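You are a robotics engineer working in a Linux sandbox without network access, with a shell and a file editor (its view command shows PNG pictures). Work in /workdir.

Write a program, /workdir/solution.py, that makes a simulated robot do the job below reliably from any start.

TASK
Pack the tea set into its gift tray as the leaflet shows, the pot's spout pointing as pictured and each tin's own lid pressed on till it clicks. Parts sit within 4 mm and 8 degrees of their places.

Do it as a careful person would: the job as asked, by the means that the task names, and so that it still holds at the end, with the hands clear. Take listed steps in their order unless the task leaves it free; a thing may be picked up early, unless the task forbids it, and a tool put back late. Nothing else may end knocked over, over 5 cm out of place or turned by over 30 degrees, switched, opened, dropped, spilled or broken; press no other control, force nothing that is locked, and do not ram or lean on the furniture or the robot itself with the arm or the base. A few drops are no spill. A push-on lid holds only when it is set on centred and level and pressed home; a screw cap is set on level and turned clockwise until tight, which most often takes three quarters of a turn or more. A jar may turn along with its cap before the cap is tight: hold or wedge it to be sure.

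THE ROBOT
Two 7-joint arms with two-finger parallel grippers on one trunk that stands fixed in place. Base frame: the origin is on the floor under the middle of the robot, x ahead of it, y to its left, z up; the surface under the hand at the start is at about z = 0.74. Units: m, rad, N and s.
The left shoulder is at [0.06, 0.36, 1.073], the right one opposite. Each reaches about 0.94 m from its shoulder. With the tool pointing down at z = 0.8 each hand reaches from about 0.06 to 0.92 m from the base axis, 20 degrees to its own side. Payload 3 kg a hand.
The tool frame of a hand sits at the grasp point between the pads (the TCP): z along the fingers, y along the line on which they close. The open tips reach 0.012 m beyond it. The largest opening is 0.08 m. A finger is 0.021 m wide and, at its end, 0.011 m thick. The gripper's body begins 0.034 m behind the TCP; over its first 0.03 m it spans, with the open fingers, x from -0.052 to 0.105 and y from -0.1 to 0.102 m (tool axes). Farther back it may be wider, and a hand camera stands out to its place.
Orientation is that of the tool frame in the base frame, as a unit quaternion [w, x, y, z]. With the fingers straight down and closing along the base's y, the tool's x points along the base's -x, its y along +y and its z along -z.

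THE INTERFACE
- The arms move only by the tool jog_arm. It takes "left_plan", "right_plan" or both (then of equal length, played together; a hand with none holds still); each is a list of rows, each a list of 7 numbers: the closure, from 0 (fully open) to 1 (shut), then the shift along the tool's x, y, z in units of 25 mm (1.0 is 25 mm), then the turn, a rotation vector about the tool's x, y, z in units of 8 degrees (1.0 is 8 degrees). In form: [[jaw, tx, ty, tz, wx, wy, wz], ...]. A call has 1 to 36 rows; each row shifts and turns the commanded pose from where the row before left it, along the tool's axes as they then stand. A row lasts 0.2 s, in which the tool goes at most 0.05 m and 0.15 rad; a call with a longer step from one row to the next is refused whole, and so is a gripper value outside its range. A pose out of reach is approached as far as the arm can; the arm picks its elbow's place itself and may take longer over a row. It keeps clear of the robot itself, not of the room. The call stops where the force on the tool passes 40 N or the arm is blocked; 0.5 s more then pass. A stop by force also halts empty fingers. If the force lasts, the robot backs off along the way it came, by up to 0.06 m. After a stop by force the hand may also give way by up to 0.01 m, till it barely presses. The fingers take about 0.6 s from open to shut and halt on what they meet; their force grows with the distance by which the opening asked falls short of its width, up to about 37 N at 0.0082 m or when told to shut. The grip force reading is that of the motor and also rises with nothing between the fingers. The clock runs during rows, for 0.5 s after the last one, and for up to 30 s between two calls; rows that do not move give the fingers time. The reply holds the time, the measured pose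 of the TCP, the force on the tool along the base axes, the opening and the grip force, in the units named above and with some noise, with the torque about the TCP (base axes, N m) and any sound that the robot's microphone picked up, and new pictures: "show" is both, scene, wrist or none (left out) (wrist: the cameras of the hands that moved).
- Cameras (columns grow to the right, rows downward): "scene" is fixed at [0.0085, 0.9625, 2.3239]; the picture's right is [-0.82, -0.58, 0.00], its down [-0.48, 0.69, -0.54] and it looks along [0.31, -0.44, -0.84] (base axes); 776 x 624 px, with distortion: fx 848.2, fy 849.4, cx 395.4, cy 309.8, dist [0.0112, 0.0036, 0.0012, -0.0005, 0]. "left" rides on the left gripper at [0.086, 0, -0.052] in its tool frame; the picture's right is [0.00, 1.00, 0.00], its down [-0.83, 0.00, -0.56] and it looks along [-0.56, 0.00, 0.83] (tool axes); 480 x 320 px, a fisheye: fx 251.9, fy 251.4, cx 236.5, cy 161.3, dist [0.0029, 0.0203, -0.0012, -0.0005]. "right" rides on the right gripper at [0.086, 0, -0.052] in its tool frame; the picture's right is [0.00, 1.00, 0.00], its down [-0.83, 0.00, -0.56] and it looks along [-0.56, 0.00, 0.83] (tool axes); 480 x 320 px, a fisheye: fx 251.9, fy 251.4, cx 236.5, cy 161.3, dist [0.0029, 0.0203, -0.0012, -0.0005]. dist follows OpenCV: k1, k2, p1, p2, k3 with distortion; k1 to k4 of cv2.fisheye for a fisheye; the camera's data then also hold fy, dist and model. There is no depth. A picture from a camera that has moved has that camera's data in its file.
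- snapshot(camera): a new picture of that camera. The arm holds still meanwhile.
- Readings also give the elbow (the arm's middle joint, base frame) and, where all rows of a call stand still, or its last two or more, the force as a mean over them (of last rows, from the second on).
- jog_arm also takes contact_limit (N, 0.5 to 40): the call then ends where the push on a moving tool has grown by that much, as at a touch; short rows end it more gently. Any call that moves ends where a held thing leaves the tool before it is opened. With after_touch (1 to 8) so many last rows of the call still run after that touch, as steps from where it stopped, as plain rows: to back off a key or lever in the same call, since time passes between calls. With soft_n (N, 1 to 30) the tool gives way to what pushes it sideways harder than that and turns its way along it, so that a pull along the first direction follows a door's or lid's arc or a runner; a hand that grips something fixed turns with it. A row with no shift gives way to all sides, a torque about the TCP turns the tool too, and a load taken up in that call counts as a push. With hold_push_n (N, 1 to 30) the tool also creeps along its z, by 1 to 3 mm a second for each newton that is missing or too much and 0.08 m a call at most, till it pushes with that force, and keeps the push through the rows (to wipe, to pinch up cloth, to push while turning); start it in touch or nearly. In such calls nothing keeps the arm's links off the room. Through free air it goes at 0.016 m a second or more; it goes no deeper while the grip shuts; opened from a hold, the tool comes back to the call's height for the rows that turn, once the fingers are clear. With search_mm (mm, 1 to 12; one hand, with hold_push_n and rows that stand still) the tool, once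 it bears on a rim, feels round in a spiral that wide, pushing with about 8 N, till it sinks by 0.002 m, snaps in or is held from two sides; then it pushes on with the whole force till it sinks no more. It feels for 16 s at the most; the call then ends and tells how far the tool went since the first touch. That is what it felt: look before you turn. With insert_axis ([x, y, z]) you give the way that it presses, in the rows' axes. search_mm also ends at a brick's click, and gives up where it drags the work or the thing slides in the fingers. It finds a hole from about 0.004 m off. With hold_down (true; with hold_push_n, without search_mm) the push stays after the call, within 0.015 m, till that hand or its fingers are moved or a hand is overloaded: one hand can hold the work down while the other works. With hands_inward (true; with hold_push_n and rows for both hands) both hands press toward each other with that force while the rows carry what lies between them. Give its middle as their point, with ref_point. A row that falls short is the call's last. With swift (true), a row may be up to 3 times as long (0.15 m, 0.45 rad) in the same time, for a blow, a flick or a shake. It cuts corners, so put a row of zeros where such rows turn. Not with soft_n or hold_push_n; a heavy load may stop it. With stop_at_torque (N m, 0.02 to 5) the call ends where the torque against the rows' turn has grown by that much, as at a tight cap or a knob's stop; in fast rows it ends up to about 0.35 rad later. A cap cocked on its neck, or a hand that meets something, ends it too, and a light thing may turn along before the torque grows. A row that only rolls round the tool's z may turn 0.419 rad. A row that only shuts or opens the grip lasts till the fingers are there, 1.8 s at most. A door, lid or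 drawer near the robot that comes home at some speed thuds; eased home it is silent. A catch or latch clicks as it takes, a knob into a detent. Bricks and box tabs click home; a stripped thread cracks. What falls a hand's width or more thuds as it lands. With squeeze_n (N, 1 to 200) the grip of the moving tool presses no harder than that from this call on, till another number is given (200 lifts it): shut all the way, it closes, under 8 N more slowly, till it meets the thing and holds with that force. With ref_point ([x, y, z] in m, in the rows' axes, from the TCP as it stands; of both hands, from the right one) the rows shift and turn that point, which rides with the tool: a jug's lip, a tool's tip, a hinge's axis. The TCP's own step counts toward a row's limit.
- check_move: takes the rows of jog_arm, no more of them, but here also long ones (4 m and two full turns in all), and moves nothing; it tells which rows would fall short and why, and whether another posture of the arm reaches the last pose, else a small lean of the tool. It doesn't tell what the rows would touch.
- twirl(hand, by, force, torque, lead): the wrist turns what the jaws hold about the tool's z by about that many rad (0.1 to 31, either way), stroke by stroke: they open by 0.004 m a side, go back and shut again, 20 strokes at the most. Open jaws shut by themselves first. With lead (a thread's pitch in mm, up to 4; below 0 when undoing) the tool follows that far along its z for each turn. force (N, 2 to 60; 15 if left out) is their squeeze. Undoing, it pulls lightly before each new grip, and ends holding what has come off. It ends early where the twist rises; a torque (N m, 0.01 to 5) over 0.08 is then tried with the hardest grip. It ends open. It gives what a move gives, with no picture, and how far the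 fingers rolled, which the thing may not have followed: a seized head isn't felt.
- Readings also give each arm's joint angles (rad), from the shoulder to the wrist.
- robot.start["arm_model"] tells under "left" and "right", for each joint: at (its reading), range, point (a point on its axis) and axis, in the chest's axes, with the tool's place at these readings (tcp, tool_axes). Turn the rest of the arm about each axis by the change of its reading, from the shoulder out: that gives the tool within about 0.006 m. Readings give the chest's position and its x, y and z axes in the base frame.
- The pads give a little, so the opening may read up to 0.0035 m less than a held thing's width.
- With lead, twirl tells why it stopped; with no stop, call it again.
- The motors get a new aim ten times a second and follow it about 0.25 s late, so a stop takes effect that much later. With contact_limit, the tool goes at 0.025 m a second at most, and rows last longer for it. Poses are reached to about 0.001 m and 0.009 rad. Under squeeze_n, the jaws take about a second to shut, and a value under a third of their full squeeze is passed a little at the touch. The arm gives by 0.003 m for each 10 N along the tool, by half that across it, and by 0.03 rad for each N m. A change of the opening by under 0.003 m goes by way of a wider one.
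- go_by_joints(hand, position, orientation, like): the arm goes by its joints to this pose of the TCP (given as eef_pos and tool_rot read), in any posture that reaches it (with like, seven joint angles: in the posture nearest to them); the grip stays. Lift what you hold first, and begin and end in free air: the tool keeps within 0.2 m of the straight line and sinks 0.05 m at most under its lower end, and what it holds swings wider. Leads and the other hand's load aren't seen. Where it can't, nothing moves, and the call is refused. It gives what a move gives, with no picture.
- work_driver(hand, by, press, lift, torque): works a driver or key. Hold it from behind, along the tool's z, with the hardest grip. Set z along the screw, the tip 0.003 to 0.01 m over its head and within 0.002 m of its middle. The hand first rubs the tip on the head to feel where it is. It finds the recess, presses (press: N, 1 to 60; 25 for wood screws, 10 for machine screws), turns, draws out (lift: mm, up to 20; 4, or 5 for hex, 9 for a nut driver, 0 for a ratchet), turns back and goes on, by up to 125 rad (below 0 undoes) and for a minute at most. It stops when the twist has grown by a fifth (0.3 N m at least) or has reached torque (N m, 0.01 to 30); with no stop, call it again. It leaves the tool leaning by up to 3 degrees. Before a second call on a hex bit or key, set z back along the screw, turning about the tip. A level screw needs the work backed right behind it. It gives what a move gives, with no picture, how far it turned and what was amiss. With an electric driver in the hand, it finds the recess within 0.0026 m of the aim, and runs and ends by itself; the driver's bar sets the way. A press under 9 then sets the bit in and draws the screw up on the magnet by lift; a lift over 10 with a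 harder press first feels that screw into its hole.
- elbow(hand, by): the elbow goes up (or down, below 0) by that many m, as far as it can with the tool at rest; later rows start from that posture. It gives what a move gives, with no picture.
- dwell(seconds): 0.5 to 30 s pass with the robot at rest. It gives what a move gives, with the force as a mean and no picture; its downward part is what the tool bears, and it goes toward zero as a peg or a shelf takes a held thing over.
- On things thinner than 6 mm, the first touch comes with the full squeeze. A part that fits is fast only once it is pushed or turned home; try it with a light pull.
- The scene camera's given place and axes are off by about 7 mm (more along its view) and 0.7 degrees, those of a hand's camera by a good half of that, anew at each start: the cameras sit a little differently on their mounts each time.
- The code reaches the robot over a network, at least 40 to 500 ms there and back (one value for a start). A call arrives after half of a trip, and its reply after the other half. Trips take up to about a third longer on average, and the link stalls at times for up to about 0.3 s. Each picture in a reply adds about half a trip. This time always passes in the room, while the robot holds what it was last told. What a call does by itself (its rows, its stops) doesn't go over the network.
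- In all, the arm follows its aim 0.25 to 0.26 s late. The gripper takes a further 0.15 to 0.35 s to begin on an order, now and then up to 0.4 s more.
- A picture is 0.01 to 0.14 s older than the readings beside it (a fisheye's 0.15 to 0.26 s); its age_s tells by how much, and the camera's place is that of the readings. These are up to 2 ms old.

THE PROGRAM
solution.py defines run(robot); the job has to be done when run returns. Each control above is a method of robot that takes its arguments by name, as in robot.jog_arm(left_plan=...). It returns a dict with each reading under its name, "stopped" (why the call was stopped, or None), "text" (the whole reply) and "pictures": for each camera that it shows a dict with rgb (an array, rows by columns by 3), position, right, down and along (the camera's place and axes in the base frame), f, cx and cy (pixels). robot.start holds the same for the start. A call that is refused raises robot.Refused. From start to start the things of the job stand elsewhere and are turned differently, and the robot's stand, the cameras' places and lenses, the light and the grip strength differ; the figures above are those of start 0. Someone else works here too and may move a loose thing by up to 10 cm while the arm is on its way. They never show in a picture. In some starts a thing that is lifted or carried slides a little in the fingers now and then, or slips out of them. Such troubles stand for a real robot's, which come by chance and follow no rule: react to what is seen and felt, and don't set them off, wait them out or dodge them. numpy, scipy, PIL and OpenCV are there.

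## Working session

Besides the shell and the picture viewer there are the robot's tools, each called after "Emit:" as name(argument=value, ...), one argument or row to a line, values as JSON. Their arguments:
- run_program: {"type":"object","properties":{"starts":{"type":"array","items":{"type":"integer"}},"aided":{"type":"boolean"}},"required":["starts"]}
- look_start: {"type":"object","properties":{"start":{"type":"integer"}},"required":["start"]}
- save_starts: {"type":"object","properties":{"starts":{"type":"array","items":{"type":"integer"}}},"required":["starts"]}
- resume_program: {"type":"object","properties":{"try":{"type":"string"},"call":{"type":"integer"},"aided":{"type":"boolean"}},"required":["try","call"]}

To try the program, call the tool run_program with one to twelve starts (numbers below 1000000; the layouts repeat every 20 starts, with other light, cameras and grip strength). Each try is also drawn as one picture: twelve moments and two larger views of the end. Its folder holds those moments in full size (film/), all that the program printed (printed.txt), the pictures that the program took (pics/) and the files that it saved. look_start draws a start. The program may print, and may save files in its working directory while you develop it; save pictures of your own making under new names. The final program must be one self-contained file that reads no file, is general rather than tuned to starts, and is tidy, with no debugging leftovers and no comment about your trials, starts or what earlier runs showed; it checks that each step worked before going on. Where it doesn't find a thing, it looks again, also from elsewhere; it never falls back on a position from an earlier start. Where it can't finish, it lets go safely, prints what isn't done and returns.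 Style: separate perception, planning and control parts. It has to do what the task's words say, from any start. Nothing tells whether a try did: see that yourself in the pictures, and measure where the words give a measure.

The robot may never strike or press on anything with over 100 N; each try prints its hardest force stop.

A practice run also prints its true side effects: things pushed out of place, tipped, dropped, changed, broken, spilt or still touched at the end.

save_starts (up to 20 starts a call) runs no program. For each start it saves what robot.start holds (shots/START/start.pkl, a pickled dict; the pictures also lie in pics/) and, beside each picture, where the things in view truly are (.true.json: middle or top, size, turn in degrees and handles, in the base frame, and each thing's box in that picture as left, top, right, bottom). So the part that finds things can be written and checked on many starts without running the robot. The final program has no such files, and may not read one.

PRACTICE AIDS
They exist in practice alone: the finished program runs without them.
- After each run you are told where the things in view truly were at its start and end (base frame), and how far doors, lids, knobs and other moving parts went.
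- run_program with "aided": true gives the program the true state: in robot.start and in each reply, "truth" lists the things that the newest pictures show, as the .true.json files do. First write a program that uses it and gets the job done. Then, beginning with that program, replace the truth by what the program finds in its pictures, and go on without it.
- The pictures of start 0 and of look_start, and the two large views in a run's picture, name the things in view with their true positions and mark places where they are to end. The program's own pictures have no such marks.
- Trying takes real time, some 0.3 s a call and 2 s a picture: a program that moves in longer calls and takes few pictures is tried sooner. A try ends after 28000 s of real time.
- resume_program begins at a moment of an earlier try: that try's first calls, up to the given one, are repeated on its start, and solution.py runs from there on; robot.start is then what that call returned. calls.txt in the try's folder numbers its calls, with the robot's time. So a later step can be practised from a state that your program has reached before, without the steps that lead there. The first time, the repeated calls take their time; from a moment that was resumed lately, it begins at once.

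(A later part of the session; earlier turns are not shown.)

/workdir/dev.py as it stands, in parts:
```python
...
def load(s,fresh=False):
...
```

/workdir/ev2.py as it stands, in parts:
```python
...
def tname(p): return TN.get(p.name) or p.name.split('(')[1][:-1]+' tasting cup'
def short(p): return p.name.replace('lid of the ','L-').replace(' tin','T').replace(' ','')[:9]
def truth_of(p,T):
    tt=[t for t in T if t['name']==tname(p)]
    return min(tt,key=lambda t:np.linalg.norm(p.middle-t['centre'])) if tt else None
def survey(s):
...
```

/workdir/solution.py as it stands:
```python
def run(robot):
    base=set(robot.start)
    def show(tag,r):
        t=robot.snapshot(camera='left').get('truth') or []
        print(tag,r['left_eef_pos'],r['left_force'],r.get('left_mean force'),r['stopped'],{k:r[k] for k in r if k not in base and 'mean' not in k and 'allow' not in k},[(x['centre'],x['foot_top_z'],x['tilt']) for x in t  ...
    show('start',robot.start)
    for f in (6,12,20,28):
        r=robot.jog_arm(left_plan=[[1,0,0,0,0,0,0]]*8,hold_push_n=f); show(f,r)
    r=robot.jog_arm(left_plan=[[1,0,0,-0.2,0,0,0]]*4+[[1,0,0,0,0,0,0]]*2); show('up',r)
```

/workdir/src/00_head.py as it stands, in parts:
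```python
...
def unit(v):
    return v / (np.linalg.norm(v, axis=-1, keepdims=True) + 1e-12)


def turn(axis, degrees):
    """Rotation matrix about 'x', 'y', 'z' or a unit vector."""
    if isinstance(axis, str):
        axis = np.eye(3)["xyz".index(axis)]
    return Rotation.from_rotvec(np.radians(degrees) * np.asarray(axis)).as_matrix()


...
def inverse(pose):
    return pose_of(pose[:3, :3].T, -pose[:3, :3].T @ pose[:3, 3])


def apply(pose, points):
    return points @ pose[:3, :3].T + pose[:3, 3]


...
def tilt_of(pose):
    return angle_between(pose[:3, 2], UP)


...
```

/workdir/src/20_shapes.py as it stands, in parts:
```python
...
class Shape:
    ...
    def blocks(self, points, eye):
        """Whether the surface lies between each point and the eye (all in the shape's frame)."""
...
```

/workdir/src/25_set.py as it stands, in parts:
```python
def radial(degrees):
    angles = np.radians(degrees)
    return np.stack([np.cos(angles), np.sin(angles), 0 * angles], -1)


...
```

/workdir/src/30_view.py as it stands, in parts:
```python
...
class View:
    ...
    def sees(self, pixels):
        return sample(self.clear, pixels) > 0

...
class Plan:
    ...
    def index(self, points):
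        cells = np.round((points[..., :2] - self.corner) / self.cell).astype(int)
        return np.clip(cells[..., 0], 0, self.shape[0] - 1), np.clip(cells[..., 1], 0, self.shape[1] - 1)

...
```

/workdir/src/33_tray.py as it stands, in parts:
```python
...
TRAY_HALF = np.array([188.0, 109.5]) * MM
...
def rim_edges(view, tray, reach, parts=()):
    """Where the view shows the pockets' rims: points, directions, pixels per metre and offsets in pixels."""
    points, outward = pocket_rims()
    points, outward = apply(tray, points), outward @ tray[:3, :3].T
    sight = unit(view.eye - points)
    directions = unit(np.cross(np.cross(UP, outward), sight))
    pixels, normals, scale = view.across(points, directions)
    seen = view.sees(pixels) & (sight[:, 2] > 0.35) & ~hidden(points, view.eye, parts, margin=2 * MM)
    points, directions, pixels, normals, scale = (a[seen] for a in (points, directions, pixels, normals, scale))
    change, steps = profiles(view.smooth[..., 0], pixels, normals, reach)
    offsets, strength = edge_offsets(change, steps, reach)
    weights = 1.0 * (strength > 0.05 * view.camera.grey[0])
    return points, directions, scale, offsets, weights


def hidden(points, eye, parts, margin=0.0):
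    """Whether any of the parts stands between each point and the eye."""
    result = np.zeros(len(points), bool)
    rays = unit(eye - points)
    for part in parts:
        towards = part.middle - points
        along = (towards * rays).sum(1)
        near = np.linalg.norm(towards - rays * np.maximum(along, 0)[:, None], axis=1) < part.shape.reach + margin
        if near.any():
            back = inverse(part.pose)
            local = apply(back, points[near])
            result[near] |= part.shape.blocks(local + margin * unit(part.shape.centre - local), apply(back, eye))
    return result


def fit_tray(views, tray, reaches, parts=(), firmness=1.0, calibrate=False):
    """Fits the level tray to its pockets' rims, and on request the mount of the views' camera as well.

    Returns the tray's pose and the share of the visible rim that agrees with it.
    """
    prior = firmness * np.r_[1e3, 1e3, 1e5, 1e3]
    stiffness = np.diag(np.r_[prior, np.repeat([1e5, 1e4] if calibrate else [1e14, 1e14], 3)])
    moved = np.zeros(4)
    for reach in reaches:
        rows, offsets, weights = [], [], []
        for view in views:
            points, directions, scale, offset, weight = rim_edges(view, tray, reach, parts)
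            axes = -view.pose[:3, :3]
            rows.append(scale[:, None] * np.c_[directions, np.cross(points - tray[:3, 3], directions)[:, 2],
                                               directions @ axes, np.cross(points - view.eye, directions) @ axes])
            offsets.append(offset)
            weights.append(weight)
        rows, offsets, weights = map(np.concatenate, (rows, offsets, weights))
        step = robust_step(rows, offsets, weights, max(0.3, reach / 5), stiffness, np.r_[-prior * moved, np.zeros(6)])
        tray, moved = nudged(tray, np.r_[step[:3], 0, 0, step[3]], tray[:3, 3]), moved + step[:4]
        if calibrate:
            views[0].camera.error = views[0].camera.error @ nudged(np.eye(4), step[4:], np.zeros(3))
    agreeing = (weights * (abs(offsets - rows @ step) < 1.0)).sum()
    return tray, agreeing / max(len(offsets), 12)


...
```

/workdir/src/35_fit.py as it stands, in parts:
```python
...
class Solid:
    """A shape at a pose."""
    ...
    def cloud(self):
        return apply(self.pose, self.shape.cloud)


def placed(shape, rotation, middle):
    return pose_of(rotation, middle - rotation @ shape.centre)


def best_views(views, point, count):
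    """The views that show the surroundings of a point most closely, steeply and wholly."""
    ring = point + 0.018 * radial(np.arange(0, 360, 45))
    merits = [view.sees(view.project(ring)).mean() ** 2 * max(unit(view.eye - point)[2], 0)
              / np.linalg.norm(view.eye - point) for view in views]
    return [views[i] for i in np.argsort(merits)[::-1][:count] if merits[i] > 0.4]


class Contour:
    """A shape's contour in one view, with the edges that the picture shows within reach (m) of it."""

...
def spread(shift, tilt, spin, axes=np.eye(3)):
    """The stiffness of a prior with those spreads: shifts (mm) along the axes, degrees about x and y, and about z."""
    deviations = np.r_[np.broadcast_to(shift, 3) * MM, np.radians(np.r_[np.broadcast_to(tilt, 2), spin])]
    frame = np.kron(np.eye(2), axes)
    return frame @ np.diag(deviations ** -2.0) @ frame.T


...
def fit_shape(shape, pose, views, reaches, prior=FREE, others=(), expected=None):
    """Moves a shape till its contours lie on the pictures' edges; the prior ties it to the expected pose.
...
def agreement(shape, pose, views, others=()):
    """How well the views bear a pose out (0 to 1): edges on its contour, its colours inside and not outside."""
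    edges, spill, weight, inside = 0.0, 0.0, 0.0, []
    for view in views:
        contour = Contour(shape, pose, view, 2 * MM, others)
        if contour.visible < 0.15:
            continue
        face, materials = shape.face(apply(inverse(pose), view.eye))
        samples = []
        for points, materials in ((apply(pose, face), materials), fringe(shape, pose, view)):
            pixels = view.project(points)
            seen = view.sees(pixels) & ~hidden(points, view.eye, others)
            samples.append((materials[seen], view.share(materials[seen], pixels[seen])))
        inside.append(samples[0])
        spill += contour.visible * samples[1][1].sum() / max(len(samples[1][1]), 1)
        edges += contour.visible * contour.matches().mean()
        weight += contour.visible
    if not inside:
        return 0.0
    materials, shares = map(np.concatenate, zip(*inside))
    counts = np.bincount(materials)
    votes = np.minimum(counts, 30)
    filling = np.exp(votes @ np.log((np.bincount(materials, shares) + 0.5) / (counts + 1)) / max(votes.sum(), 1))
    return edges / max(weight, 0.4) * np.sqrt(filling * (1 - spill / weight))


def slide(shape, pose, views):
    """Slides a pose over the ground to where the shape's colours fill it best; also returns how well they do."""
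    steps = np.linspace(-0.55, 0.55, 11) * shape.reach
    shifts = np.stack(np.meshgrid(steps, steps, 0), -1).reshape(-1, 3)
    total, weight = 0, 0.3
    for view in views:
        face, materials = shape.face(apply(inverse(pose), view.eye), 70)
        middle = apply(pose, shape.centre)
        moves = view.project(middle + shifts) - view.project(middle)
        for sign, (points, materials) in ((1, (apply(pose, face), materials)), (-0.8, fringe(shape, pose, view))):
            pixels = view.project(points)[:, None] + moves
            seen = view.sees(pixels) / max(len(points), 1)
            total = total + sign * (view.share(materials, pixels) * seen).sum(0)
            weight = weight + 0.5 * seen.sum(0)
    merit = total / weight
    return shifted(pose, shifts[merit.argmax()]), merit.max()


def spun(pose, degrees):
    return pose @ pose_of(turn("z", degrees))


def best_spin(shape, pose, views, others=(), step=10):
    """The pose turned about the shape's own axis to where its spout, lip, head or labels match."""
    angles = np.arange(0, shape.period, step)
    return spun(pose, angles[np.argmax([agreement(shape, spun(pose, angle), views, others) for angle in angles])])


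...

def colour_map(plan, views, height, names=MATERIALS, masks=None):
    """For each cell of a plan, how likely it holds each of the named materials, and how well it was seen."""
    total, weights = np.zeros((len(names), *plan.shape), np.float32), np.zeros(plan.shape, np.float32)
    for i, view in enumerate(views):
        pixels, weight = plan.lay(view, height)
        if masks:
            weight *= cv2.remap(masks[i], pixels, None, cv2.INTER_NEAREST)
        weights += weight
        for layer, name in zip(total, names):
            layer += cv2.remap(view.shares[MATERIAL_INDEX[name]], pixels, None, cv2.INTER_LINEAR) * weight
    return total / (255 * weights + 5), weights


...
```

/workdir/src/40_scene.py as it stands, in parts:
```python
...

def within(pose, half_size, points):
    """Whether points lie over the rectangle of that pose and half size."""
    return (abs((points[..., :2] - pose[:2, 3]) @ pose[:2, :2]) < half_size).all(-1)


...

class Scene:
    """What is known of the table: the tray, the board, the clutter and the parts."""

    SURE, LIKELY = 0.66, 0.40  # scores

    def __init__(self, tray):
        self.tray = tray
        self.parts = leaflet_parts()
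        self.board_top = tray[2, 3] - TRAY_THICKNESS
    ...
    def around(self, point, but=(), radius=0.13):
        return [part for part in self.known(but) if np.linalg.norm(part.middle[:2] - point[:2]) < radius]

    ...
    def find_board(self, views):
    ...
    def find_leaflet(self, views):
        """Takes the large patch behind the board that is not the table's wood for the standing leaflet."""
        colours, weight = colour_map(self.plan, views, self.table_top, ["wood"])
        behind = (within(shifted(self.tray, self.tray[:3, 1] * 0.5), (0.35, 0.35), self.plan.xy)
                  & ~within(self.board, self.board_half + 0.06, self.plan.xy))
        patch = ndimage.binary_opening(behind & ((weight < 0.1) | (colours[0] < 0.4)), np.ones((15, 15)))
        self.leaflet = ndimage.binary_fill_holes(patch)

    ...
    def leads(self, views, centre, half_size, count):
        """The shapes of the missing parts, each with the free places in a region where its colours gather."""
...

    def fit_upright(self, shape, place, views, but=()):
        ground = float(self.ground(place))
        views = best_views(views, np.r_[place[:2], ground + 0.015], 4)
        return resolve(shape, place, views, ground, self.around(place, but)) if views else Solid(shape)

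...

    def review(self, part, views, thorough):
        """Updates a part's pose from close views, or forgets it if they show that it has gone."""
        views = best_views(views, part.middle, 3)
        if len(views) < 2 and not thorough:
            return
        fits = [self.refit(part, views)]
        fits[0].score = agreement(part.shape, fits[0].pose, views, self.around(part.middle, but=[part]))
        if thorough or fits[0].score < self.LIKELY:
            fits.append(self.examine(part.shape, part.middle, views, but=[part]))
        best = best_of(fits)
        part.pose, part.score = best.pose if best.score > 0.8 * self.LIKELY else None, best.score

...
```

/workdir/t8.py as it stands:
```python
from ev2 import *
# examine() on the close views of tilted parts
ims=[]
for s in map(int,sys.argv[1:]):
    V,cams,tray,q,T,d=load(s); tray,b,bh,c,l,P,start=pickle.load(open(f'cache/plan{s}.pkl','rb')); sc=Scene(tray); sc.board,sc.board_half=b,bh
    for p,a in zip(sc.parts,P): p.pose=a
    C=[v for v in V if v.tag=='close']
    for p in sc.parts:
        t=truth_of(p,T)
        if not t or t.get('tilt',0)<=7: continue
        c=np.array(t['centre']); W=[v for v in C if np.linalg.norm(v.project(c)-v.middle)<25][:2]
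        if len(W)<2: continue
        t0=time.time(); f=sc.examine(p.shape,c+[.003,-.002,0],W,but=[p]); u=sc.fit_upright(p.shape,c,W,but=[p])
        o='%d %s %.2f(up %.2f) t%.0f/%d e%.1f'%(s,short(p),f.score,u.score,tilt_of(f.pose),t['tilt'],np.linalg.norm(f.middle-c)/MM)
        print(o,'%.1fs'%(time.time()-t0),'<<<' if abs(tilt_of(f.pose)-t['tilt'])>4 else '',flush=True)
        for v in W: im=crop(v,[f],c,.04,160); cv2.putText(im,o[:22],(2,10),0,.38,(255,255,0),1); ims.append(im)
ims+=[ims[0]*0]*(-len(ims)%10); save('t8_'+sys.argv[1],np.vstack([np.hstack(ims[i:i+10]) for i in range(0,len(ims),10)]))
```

View /workdir/v/t8_0.png

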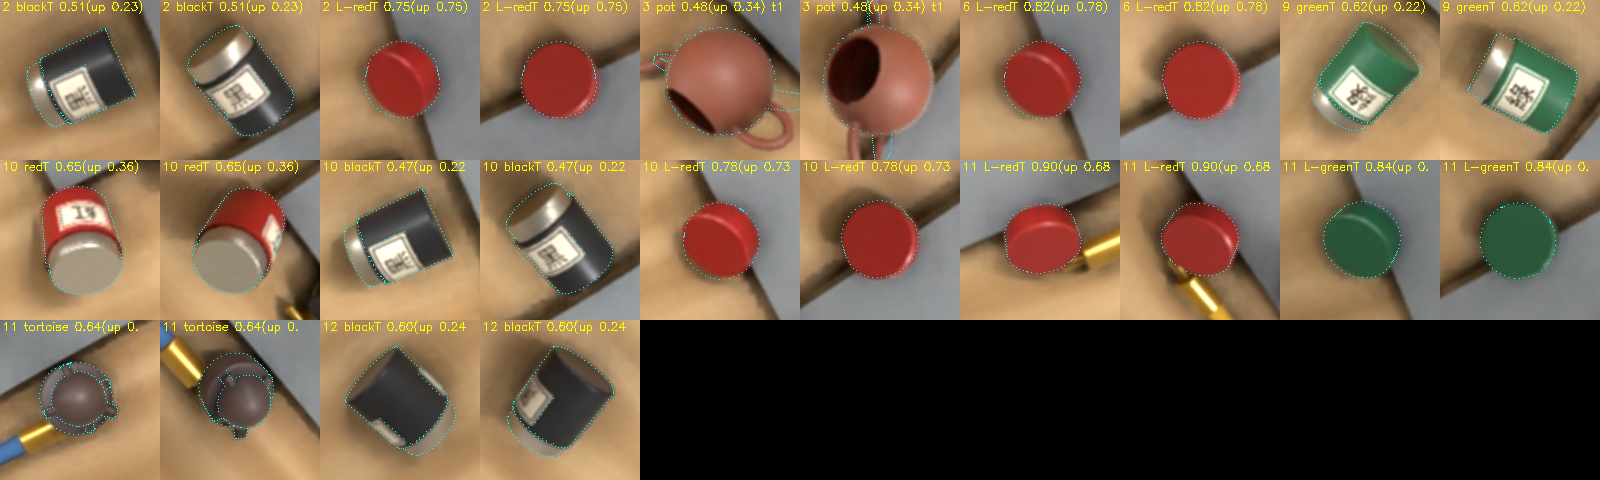

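```bash
cd /workdir; export OMP_NUM_THREADS=1 OPENBLAS_NUM_THREADS=1; python - <<'E'
def sub(f,a,b,n=1):
    s=open(f).read(); assert a in s,(f,a); open(f,'w').write(s.replace(a,b,n))
def between(f,a,b,new):
    s=open(f).read(); i=s.index(a); j=s.index(b,i) if b else len(s); open(f,'w').write(s[:i]+new+s[j:])
f='src/33_tray.py'
between(f,'def hidden(','def fit_tray','''def hidden(points, eye, solids):
    """Whether any of the solids stands between each point and the eye."""
    return np.any([np.zeros(len(points), bool), *(solid.hides(points, eye) for solid in solids)], axis=0)


def within(pose, half_size, points):
    """Whether points lie over the rectangle of that pose and half size."""
    return (abs((points[..., :2] - pose[:2, 3]) @ pose[:2, :2]) < half_size).all(-1)


@dataclass
class Felt:
    """The tray as something that hides what is sunk in it."""
    pose: np.ndarray

    def hides(self, points, _):
        return within(self.pose, TRAY_HALF, points) & (points[:, 2] < self.pose[2, 3] + MM)


''')
sub(f,'~hidden(points, view.eye, parts, margin=2 * MM)','~hidden(points, view.eye, parts)')
f='src/35_fit.py'
sub(f,'''        return apply(self.pose, self.shape.cloud)
''','''        return apply(self.pose, self.shape.cloud)

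    def hides(self, points, eye, margin=1.5 * MM):
        """Whether it stands between each point and the eye, or nearly so."""
        back = inverse(self.pose)
        points, eye = apply(back, points), apply(back, eye)
        rays, towards = unit(eye - points), self.shape.centre - points
        aside = towards - rays * np.maximum((towards * rays).sum(1), 0)[:, None]
        near = np.linalg.norm(aside, axis=1) < self.shape.reach + margin
        if near.any():
            near[near] = self.shape.blocks(points[near] + margin * unit(aside[near]), eye)
        return near


def best_of(fits):
    return max(fits, key=lambda fit: fit.score)
''')
sub(f,'Contour(shape, pose, view, 2 * MM, others)','Contour(shape, pose, view, 1.6 * MM, others)')
between(f,'def best_spin','def colour_map','''def best_spin(shape, pose, views, others=()):
    """The pose turned about the shape's own axis to where its spout, lip, head or labels match."""
    for angles in (np.arange(0, shape.period, 12), np.arange(-8, 9, 2)):
        pose = spun(pose, angles[np.argmax([agreement(shape, spun(pose, angle), views, others) for angle in angles])])
    return pose


def attitudes(shape, stance):
    """Rotations from which to start fitting a part that is 'upright', 'leaning' or 'lying'."""
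    if shape.long:
        rolls = {"upright": (0,), "leaning": (-25, 25), "lying": (-65, 65, 180)}[stance]
        return [turn("z", heading) @ turn("x", roll) for heading in range(0, 180, 15) for roll in rolls]
    rings = {"upright": [(0, 1)], "leaning": [(10, 3), (28, 6)], "lying": [(55, 10), (90, 12), (125, 8), (180, 1)]}
    return [turn(radial(np.array(360 * i / count)), tilt) for tilt, count in rings[stance] for i in range(count)]


def resolve(shape, place, views, ground, others, stance):
    """The best pose of a part that rests near a place in that stance, as a Solid with its score."""
    def fitted(pose, reaches, spin=60):
        prior = spread((30, 30, 4), 0.1 if stance == "upright" else 30, 60) + spread(1e3, 1e3, spin, pose[:3, :3])
        pose = fit_shape(shape, pose, views, reaches, prior, others)
        return Solid(shape, pose, agreement(shape, pose, views, others))

    trials = []
    for rotation in attitudes(shape, stance):
        middle = np.r_[place[:2], ground - ((shape.cloud - shape.centre) @ rotation[2]).min()]
        trials.append(slide(shape, placed(shape, rotation, middle), views[:3]))
    trials.sort(key=lambda trial: -trial[1])
    fits = [fitted(pose, (6, 4, 3, 2)) for pose, merit in trials[:1 if stance == "upright" else 9] if merit > 0.12]
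    fits = sorted((fit for fit in fits if fit.score > 0.15), key=lambda fit: -fit.score)[:2]
    if shape.period and not shape.long:
        fits = [fitted(best_spin(shape, fit.pose, views[:2], others), (3, 2, 2, 1.5), spin=0.7) for fit in fits]
    else:
        fits = [fitted(fit.pose, (3, 2, 2, 1.5, 1.5)) for fit in fits]
    return best_of([Solid(shape), *fits])


''')
sub(f,'''    total, weight = 0, 0.3
    for view in views:
        face, materials = shape.face(apply(inverse(pose), view.eye), 70)
''','''    total, weight = 0, 0.3
    for view in views:
        face, materials = shape.face(apply(inverse(pose), view.eye), 120)
''')
sub(f,'''            seen = view.sees(pixels) / max(len(points), 1)
''','''            rarity = np.maximum(np.bincount(materials)[materials], 4) ** -0.5
            seen = view.sees(pixels) * rarity[:, None] / (rarity.sum() + 1e-9)
''')
f='src/40_scene.py'
between(f,'def within(','class Scene','')
between(f,'    def fit_upright','    def review','''    def hiders(self, point, but=()):
        return [*self.around(point, but), Felt(self.tray)]

    def fit_upright(self, shape, place, views):
        ground = float(self.ground(place))
        views = best_views(views, np.r_[place[:2], ground + 0.015], 4)
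        return resolve(shape, place, views, ground, self.hiders(place), "upright") if views else Solid(shape)

    def examine(self, shape, place, views, but=()):
        """The best pose of a shape near a place, whether it stands, leans or lies there."""
        ground, others = float(self.ground(place)), self.hiders(place, but)
        best = resolve(shape, place, views, ground, others, "upright")
        for stance, needed in (("leaning", 0.25 < best.score < 0.9), ("lying", best.score < self.SURE)):
            if needed:
                fit = resolve(shape, place, views, ground, others, stance)
                if fit.score > best.score + 0.02 and tilt_of(fit.pose) > 6:
                    best = fit
        return best

    def refit(self, part, views, prior=None):
        """The part's pose fitted anew, for when it has hardly moved; the score is that of the first view."""
        if prior is None:
            prior = spread(5, 0.1 if tilt_of(part.pose) < 1 else 5, 0.7, part.pose[:3, :3])
        others = self.hiders(part.middle, but=[part])
        pose = fit_shape(part.shape, part.pose, views, (4, 3, 2, 1.5, 1.5), prior, others)
        return Solid(part.shape, pose, agreement(part.shape, pose, views[:1], others))

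''')
sub(f,"views, self.around(part.middle, but=[part]))","views, self.hiders(part.middle, but=[part]))")
sub('t8.py',"u=sc.fit_upright(p.shape,c,W,but=[p])","u=resolve(p.shape,c,W,.745,sc.hiders(c,[p]),'upright')")
E
(python t8.py 0 1 2 3 6 9 10 11 12 > /tmp/a.txt 2>&1 & python t8.py 13 14 15 16 17 18 19 > /tmp/b.txt 2>&1; wait); cat /tmp/a.txt /tmp/b.txt
```

```text
2 blackT 0.53(up 0.19) t86/90 e1.5 3.7s 
2 L-redT 0.94(up 0.73) t36/38 e1.8 1.0s 
3 pot 0.71(up 0.39) t53/52 e1.6 8.1s 
6 L-redT 0.94(up 0.74) t28/29 e0.8 1.4s 
9 greenT 0.65(up 0.21) t94/90 e3.3 5.0s <<<
10 redT 0.64(up 0.35) t20/21 e0.7 7.6s 
10 blackT 0.49(up 0.19) t88/90 e2.0 4.1s 
10 L-redT 0.92(up 0.71) t29/30 e0.9 1.1s 
11 L-redT 0.91(up 0.64) t23/24 e1.7 2.6s 
11 L-greenT 0.90(up 0.74) t25/29 e2.5 1.6s <<<
11 tortoise 0.67(up 0.48) t20/25 e2.1 8.5s <<<
12 blackT 0.62(up 0.24) t90/90 e2.0 3.4s 
13 L-pot 0.89(up 0.61) t9/8 e1.2 2.1s 
13 greenT 0.59(up 0.20) t91/90 e1.2 4.0s 
13 L-greenT 0.94(up 0.74) t26/29 e0.7 1.2s 
14 L-pot 0.84(up 0.41) t33/35 e0.9 2.4s 
14 L-greenT 0.94(up 0.66) t25/27 e1.5 2.1s 
14 cup5(whit 0.78(up 0.44) t65/65 e3.4 2.6s 
16 pot 0.75(up 0.40) t26/26 e2.2 8.4s 
16 greenT 0.71(up 0.22) t91/90 e3.3 3.4s 
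17 L-pot 0.91(up 0.59) t12/12 e2.3 2.2s 
17 redT 0.55(up 0.00) t87/90 e1.3 2.3s 
18 tortoise 0.72(up 0.50) t26/26 e0.6 8.5s 
19 redT 0.62(up 0.19) t90/90 e2.4 4.4s 
19 greenT 0.56(up 0.00) t87/90 e1.8 2.9s 
```

```bash
cd /workdir; export OMP_NUM_THREADS=1 OPENBLAS_NUM_THREADS=1; cat > t9.py <<'E'
from ev2 import *
for s in map(int,sys.argv[1:]):
    V,cams,tray,q,T,d=load(s); V=[v for v in V if v.tag in('first','cal','survey')]; sc=Scene(tray); t0=time.time(); sc.find_board(V); sc.find_leaflet(V)
    R=[]
    for sh,pl in sc.leads(V,tray[:3,3]+[.08,-.04,0],(.36,.66),4):
        f=sc.fit_upright(sh,pl,V); p=next(p for p in sc.parts if p.shape is sh); tt=[t for t in T if t['name']==tname(p) and np.linalg.norm(np.array(t['centre'][:2])-pl)<.03]
        any_=[t['name'] for t in T if np.linalg.norm(np.array(t['centre'][:2])-pl)<.03 and 'board' not in t['name']]
        R.append((short(p),f.score,(tt[0].get('tilt',0) if tt else -1),any_,pl,np.linalg.norm(f.middle-tt[0]['centre'])/MM if tt and f.pose is not None else 0))
    got={(t['name'],t['centre'][0]) for t in T for r in R if r[2]>=0 and np.linalg.norm(np.array(t['centre'][:2])-r[4])<.03 and r[0]==short(next((p for p in sc.parts if tname(p)==t['name']),sc.parts[0]))}
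    print(s,'%.0fs'%(time.time()-t0),len(R),'leads | low true:',' '.join('%s %.2f%s'%(r[0],r[1],' t%d'%r[2] if r[2] else '') for r in R if r[2]>=0 and r[1]<.55),'| bad pos:',' '.join('%s %.2f e%.0f'%(r[0],r[1],r[5]) for r in R if r[5]>9 and r[1]>.5),'| high false:',' '.join('%s %.2f %s'%(r[0],r[1],r[3]) for r in R if r[2]<0 and r[1]>.36 and not(r[0]=='L-blackT' and not r[3])),'| no lead:',[t['name'] for t in T if (t['name'],t['centre'][0]) not in got and 'board' not in t['name'] and 'tray' not in t['name']],flush=True)
E
(python t9.py 0 1 2 3 4 5 6 7 8 9 10 > /tmp/a.txt 2>&1 & python t9.py 11 12 13 14 15 16 17 18 19 20 21 > /tmp/b.txt 2>&1; wait); cat /tmp/a.txt /tmp/b.txt
```

```text
0 26s 56 leads | low true: jug 0.42 redT 0.25 t90 | bad pos:  | high false: L-redT 0.52 ['small red tin'] L-redT 0.47 [] L-greenT 0.45 ['small green tin'] L-greenT 0.36 ['green tasting cup'] L-blackT 0.48 ['clay tortoise'] cup3(blue 0.42 [] | no lead: []
1 25s 56 leads | low true: redT 0.52 blackT 0.34 t20 | bad pos: cup3(blue 0.56 e11 | high false: L-redT 0.46 [] L-redT 0.37 [] L-greenT 0.46 ['small green tin'] L-greenT 0.38 ['green tasting cup'] L-greenT 0.37 ['green tasting cup'] scoop 0.37 [] cup3(blue 0.43 [] | no lead: []
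2 27s 56 leads | low true: redT 0.53 blackT 0.27 t90 | bad pos:  | high false: L-redT 0.47 [] L-redT 0.43 [] L-greenT 0.42 ['green tasting cup'] L-blackT 0.37 ['small black tin'] cup3(blue 0.40 [] | no lead: []
3 24s 56 leads | low true: pot 0.31 t52 | bad pos:  | high false: L-redT 0.45 [] L-redT 0.36 [] L-greenT 0.39 ['green tasting cup'] cup2(whit 0.41 [] cup3(blue 0.42 [] | no lead: []
4 24s 56 leads | low true: redT 0.43 | bad pos:  | high false: L-redT 0.40 [] L-redT 0.37 [] L-greenT 0.39 ['small green tin'] cup3(blue 0.38 [] | no lead: []
5 20s 56 leads | low true:  | bad pos: L-redT 0.86 e10 | high false: L-redT 0.44 [] L-redT 0.41 ['small red tin'] L-redT 0.41 [] L-greenT 0.42 ['green tasting cup'] L-blackT 0.40 ['small black tin'] cup3(blue 0.40 [] | no lead: []
6 20s 56 leads | low true: redT 0.54 | bad pos:  | high false: L-redT 0.41 [] L-redT 0.41 [] L-blackT 0.36 ['small black tin'] cup3(blue 0.41 [] | no lead: []
7 25s 56 leads | low true:  | bad pos:  | high false: L-pot 0.37 ['small clay pot'] L-redT 0.47 [] L-redT 0.38 [] L-greenT 0.42 ['green tasting cup'] L-greenT 0.38 ['green tasting cup'] cup3(blue 0.41 [] | no lead: []
8 24s 56 leads | low true:  | bad pos:  | high false: L-redT 0.46 [] L-redT 0.39 [] L-greenT 0.44 ['small green tin'] scoop 0.37 [] cup3(blue 0.41 [] | no lead: []
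9 24s 56 leads | low true: greenT 0.36 t90 blackT 0.53 | bad pos:  | high false: L-redT 0.46 [] L-redT 0.39 [] L-greenT 0.55 ['small green tin'] scoop 0.38 [] cup2(whit 0.38 [] cup3(blue 0.42 [] | no lead: []
10 26s 56 leads | low true: redT 0.40 t21 redT 0.41 t21 blackT 0.31 t90 | bad pos:  | high false: L-redT 0.45 [] L-redT 0.42 [] L-greenT 0.43 ['small green tin'] L-greenT 0.43 ['small green tin'] L-greenT 0.37 ['green tasting cup'] L-blackT 0.44 ['small black tin'] cup3(blue 0.42 [] | no lead: []
11 22s 56 leads | low true: L-redT 0.52 t24 | bad pos: L-redT 0.52 e10 | high false: L-redT 0.46 [] L-greenT 0.42 ['small green tin'] L-greenT 0.37 ['green tasting cup'] scoop 0.38 [] cup3(blue 0.41 [] | no lead: []
12 27s 56 leads | low true: blackT 0.27 t90 | bad pos:  | high false: L-redT 0.44 [] L-redT 0.45 [] L-greenT 0.37 ['green tasting cup'] L-greenT 0.39 ['green tasting cup'] L-blackT 0.42 ['small black tin'] scoop 0.36 [] cup2(whit 0.38 [] cup3(blue 0.42 [] | no lead: []
13 27s 56 leads | low true: greenT 0.27 t90 | bad pos:  | high false: L-redT 0.38 ['small red tin'] L-redT 0.44 [] L-greenT 0.51 ['small green tin'] L-blackT 0.36 ['small black tin'] scoop 0.38 [] cup3(blue 0.40 [] | no lead: []
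14 22s 56 leads | low true: L-pot 0.48 t35 cup2(whit 0.46 t65 | bad pos:  | high false: L-redT 0.45 [] L-redT 0.42 [] L-greenT 0.42 ['green tasting cup'] L-greenT 0.39 ['small green tin'] scoop 0.36 [] cup3(blue 0.40 [] | no lead: []
15 23s 56 leads | low true: redT 0.49 greenT 0.25 t90 blackT 0.48 | bad pos:  | high false: L-redT 0.39 [] L-redT 0.40 [] L-greenT 0.42 ['small green tin'] L-greenT 0.37 ['green tasting cup'] cup3(blue 0.42 [] | no lead: []
16 22s 56 leads | low true: pot 0.42 t26 redT 0.50 greenT 0.26 t90 blackT 0.54 | bad pos:  | high false: L-redT 0.44 [] L-greenT 0.58 ['small green tin'] L-greenT 0.37 ['green tasting cup'] L-blackT 0.39 ['small black tin'] scoop 0.40 [] cup3(blue 0.41 [] | no lead: []
17 20s 56 leads | low true: redT 0.18 t90 blackT 0.53 | bad pos:  | high false: L-redT 0.55 ['small red tin'] L-redT 0.41 [] L-redT 0.37 [] L-greenT 0.36 ['green tasting cup'] cup3(blue 0.41 [] | no lead: []
18 24s 56 leads | low true:  | bad pos:  | high false: L-redT 0.45 [] L-redT 0.42 [] L-greenT 0.40 ['small green tin'] L-greenT 0.42 ['green tasting cup'] L-greenT 0.37 ['green tasting cup'] L-blackT 0.38 ['small black tin'] scoop 0.40 [] cup3(blue 0.41 [] | no lead: []
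19 25s 56 leads | low true: redT 0.17 t90 greenT 0.00 t90 | bad pos:  | high false: L-redT 0.52 ['small red tin'] L-redT 0.45 [] L-greenT 0.54 ['small green tin'] cup3(blue 0.42 [] | no lead: []
20 22s 56 leads | low true: jug 0.34 redT 0.25 t90 | bad pos:  | high false: L-redT 0.53 ['small red tin'] L-redT 0.47 [] L-redT 0.41 [] L-greenT 0.45 ['small green tin'] cup3(blue 0.42 [] | no lead: []
21 27s 56 leads | low true: blackT 0.29 t20 cup3(blue 0.55 t67 | bad pos: cup3(blue 0.55 e10 | high false: L-redT 0.46 [] L-greenT 0.46 ['small green tin'] L-greenT 0.38 ['green tasting cup'] L-greenT 0.39 ['green tasting cup'] scoop 0.44 [] cup3(blue 0.43 [] | no lead: ['white tasting cup']
```

```bash
cd /workdir && wc -l src/*.py dev_tail.py build.sh && cat build.sh && ls runs
```

```text
    86 src/00_head.py
    68 src/15_colour.py
   175 src/20_shapes.py
    64 src/25_set.py
   173 src/30_view.py
   124 src/33_tray.py
   234 src/35_fit.py
    36 src/37_leaflet.py
   186 src/40_scene.py
    94 src/50_kin.py
    73 src/52_room.py
   197 src/55_moves.py
   180 src/70_arm.py
   144 src/80_scout.py
   185 src/85_job.py
   106 dev_tail.py
     4 build.sh
  2129 total
#!/bin/bash
# build.sh [dev]  -> solution.py
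cd /workdir; cat src/*.py > solution.py; [ "$1" = dev ] && cat dev_tail.py >> solution.py; [ -n "$2" ] && cat $2 >> solution.py
python -c "exec(open('/workdir/solution.py').read(),{'__name__':'s'})" && wc -l solution.py
002_start0
003_start13
004_start13
005_start13
006_start0
006_start1
007_start10
007_start11
007_start2
007_start3
007_start4
007_start5
007_start6
007_start7
007_start8
007_start9
008_start12
008_start13
008_start14
008_start15
008_start16
008_start17
008_start18
008_start19
008_start20
008_start21
009_start5
010_start5
```

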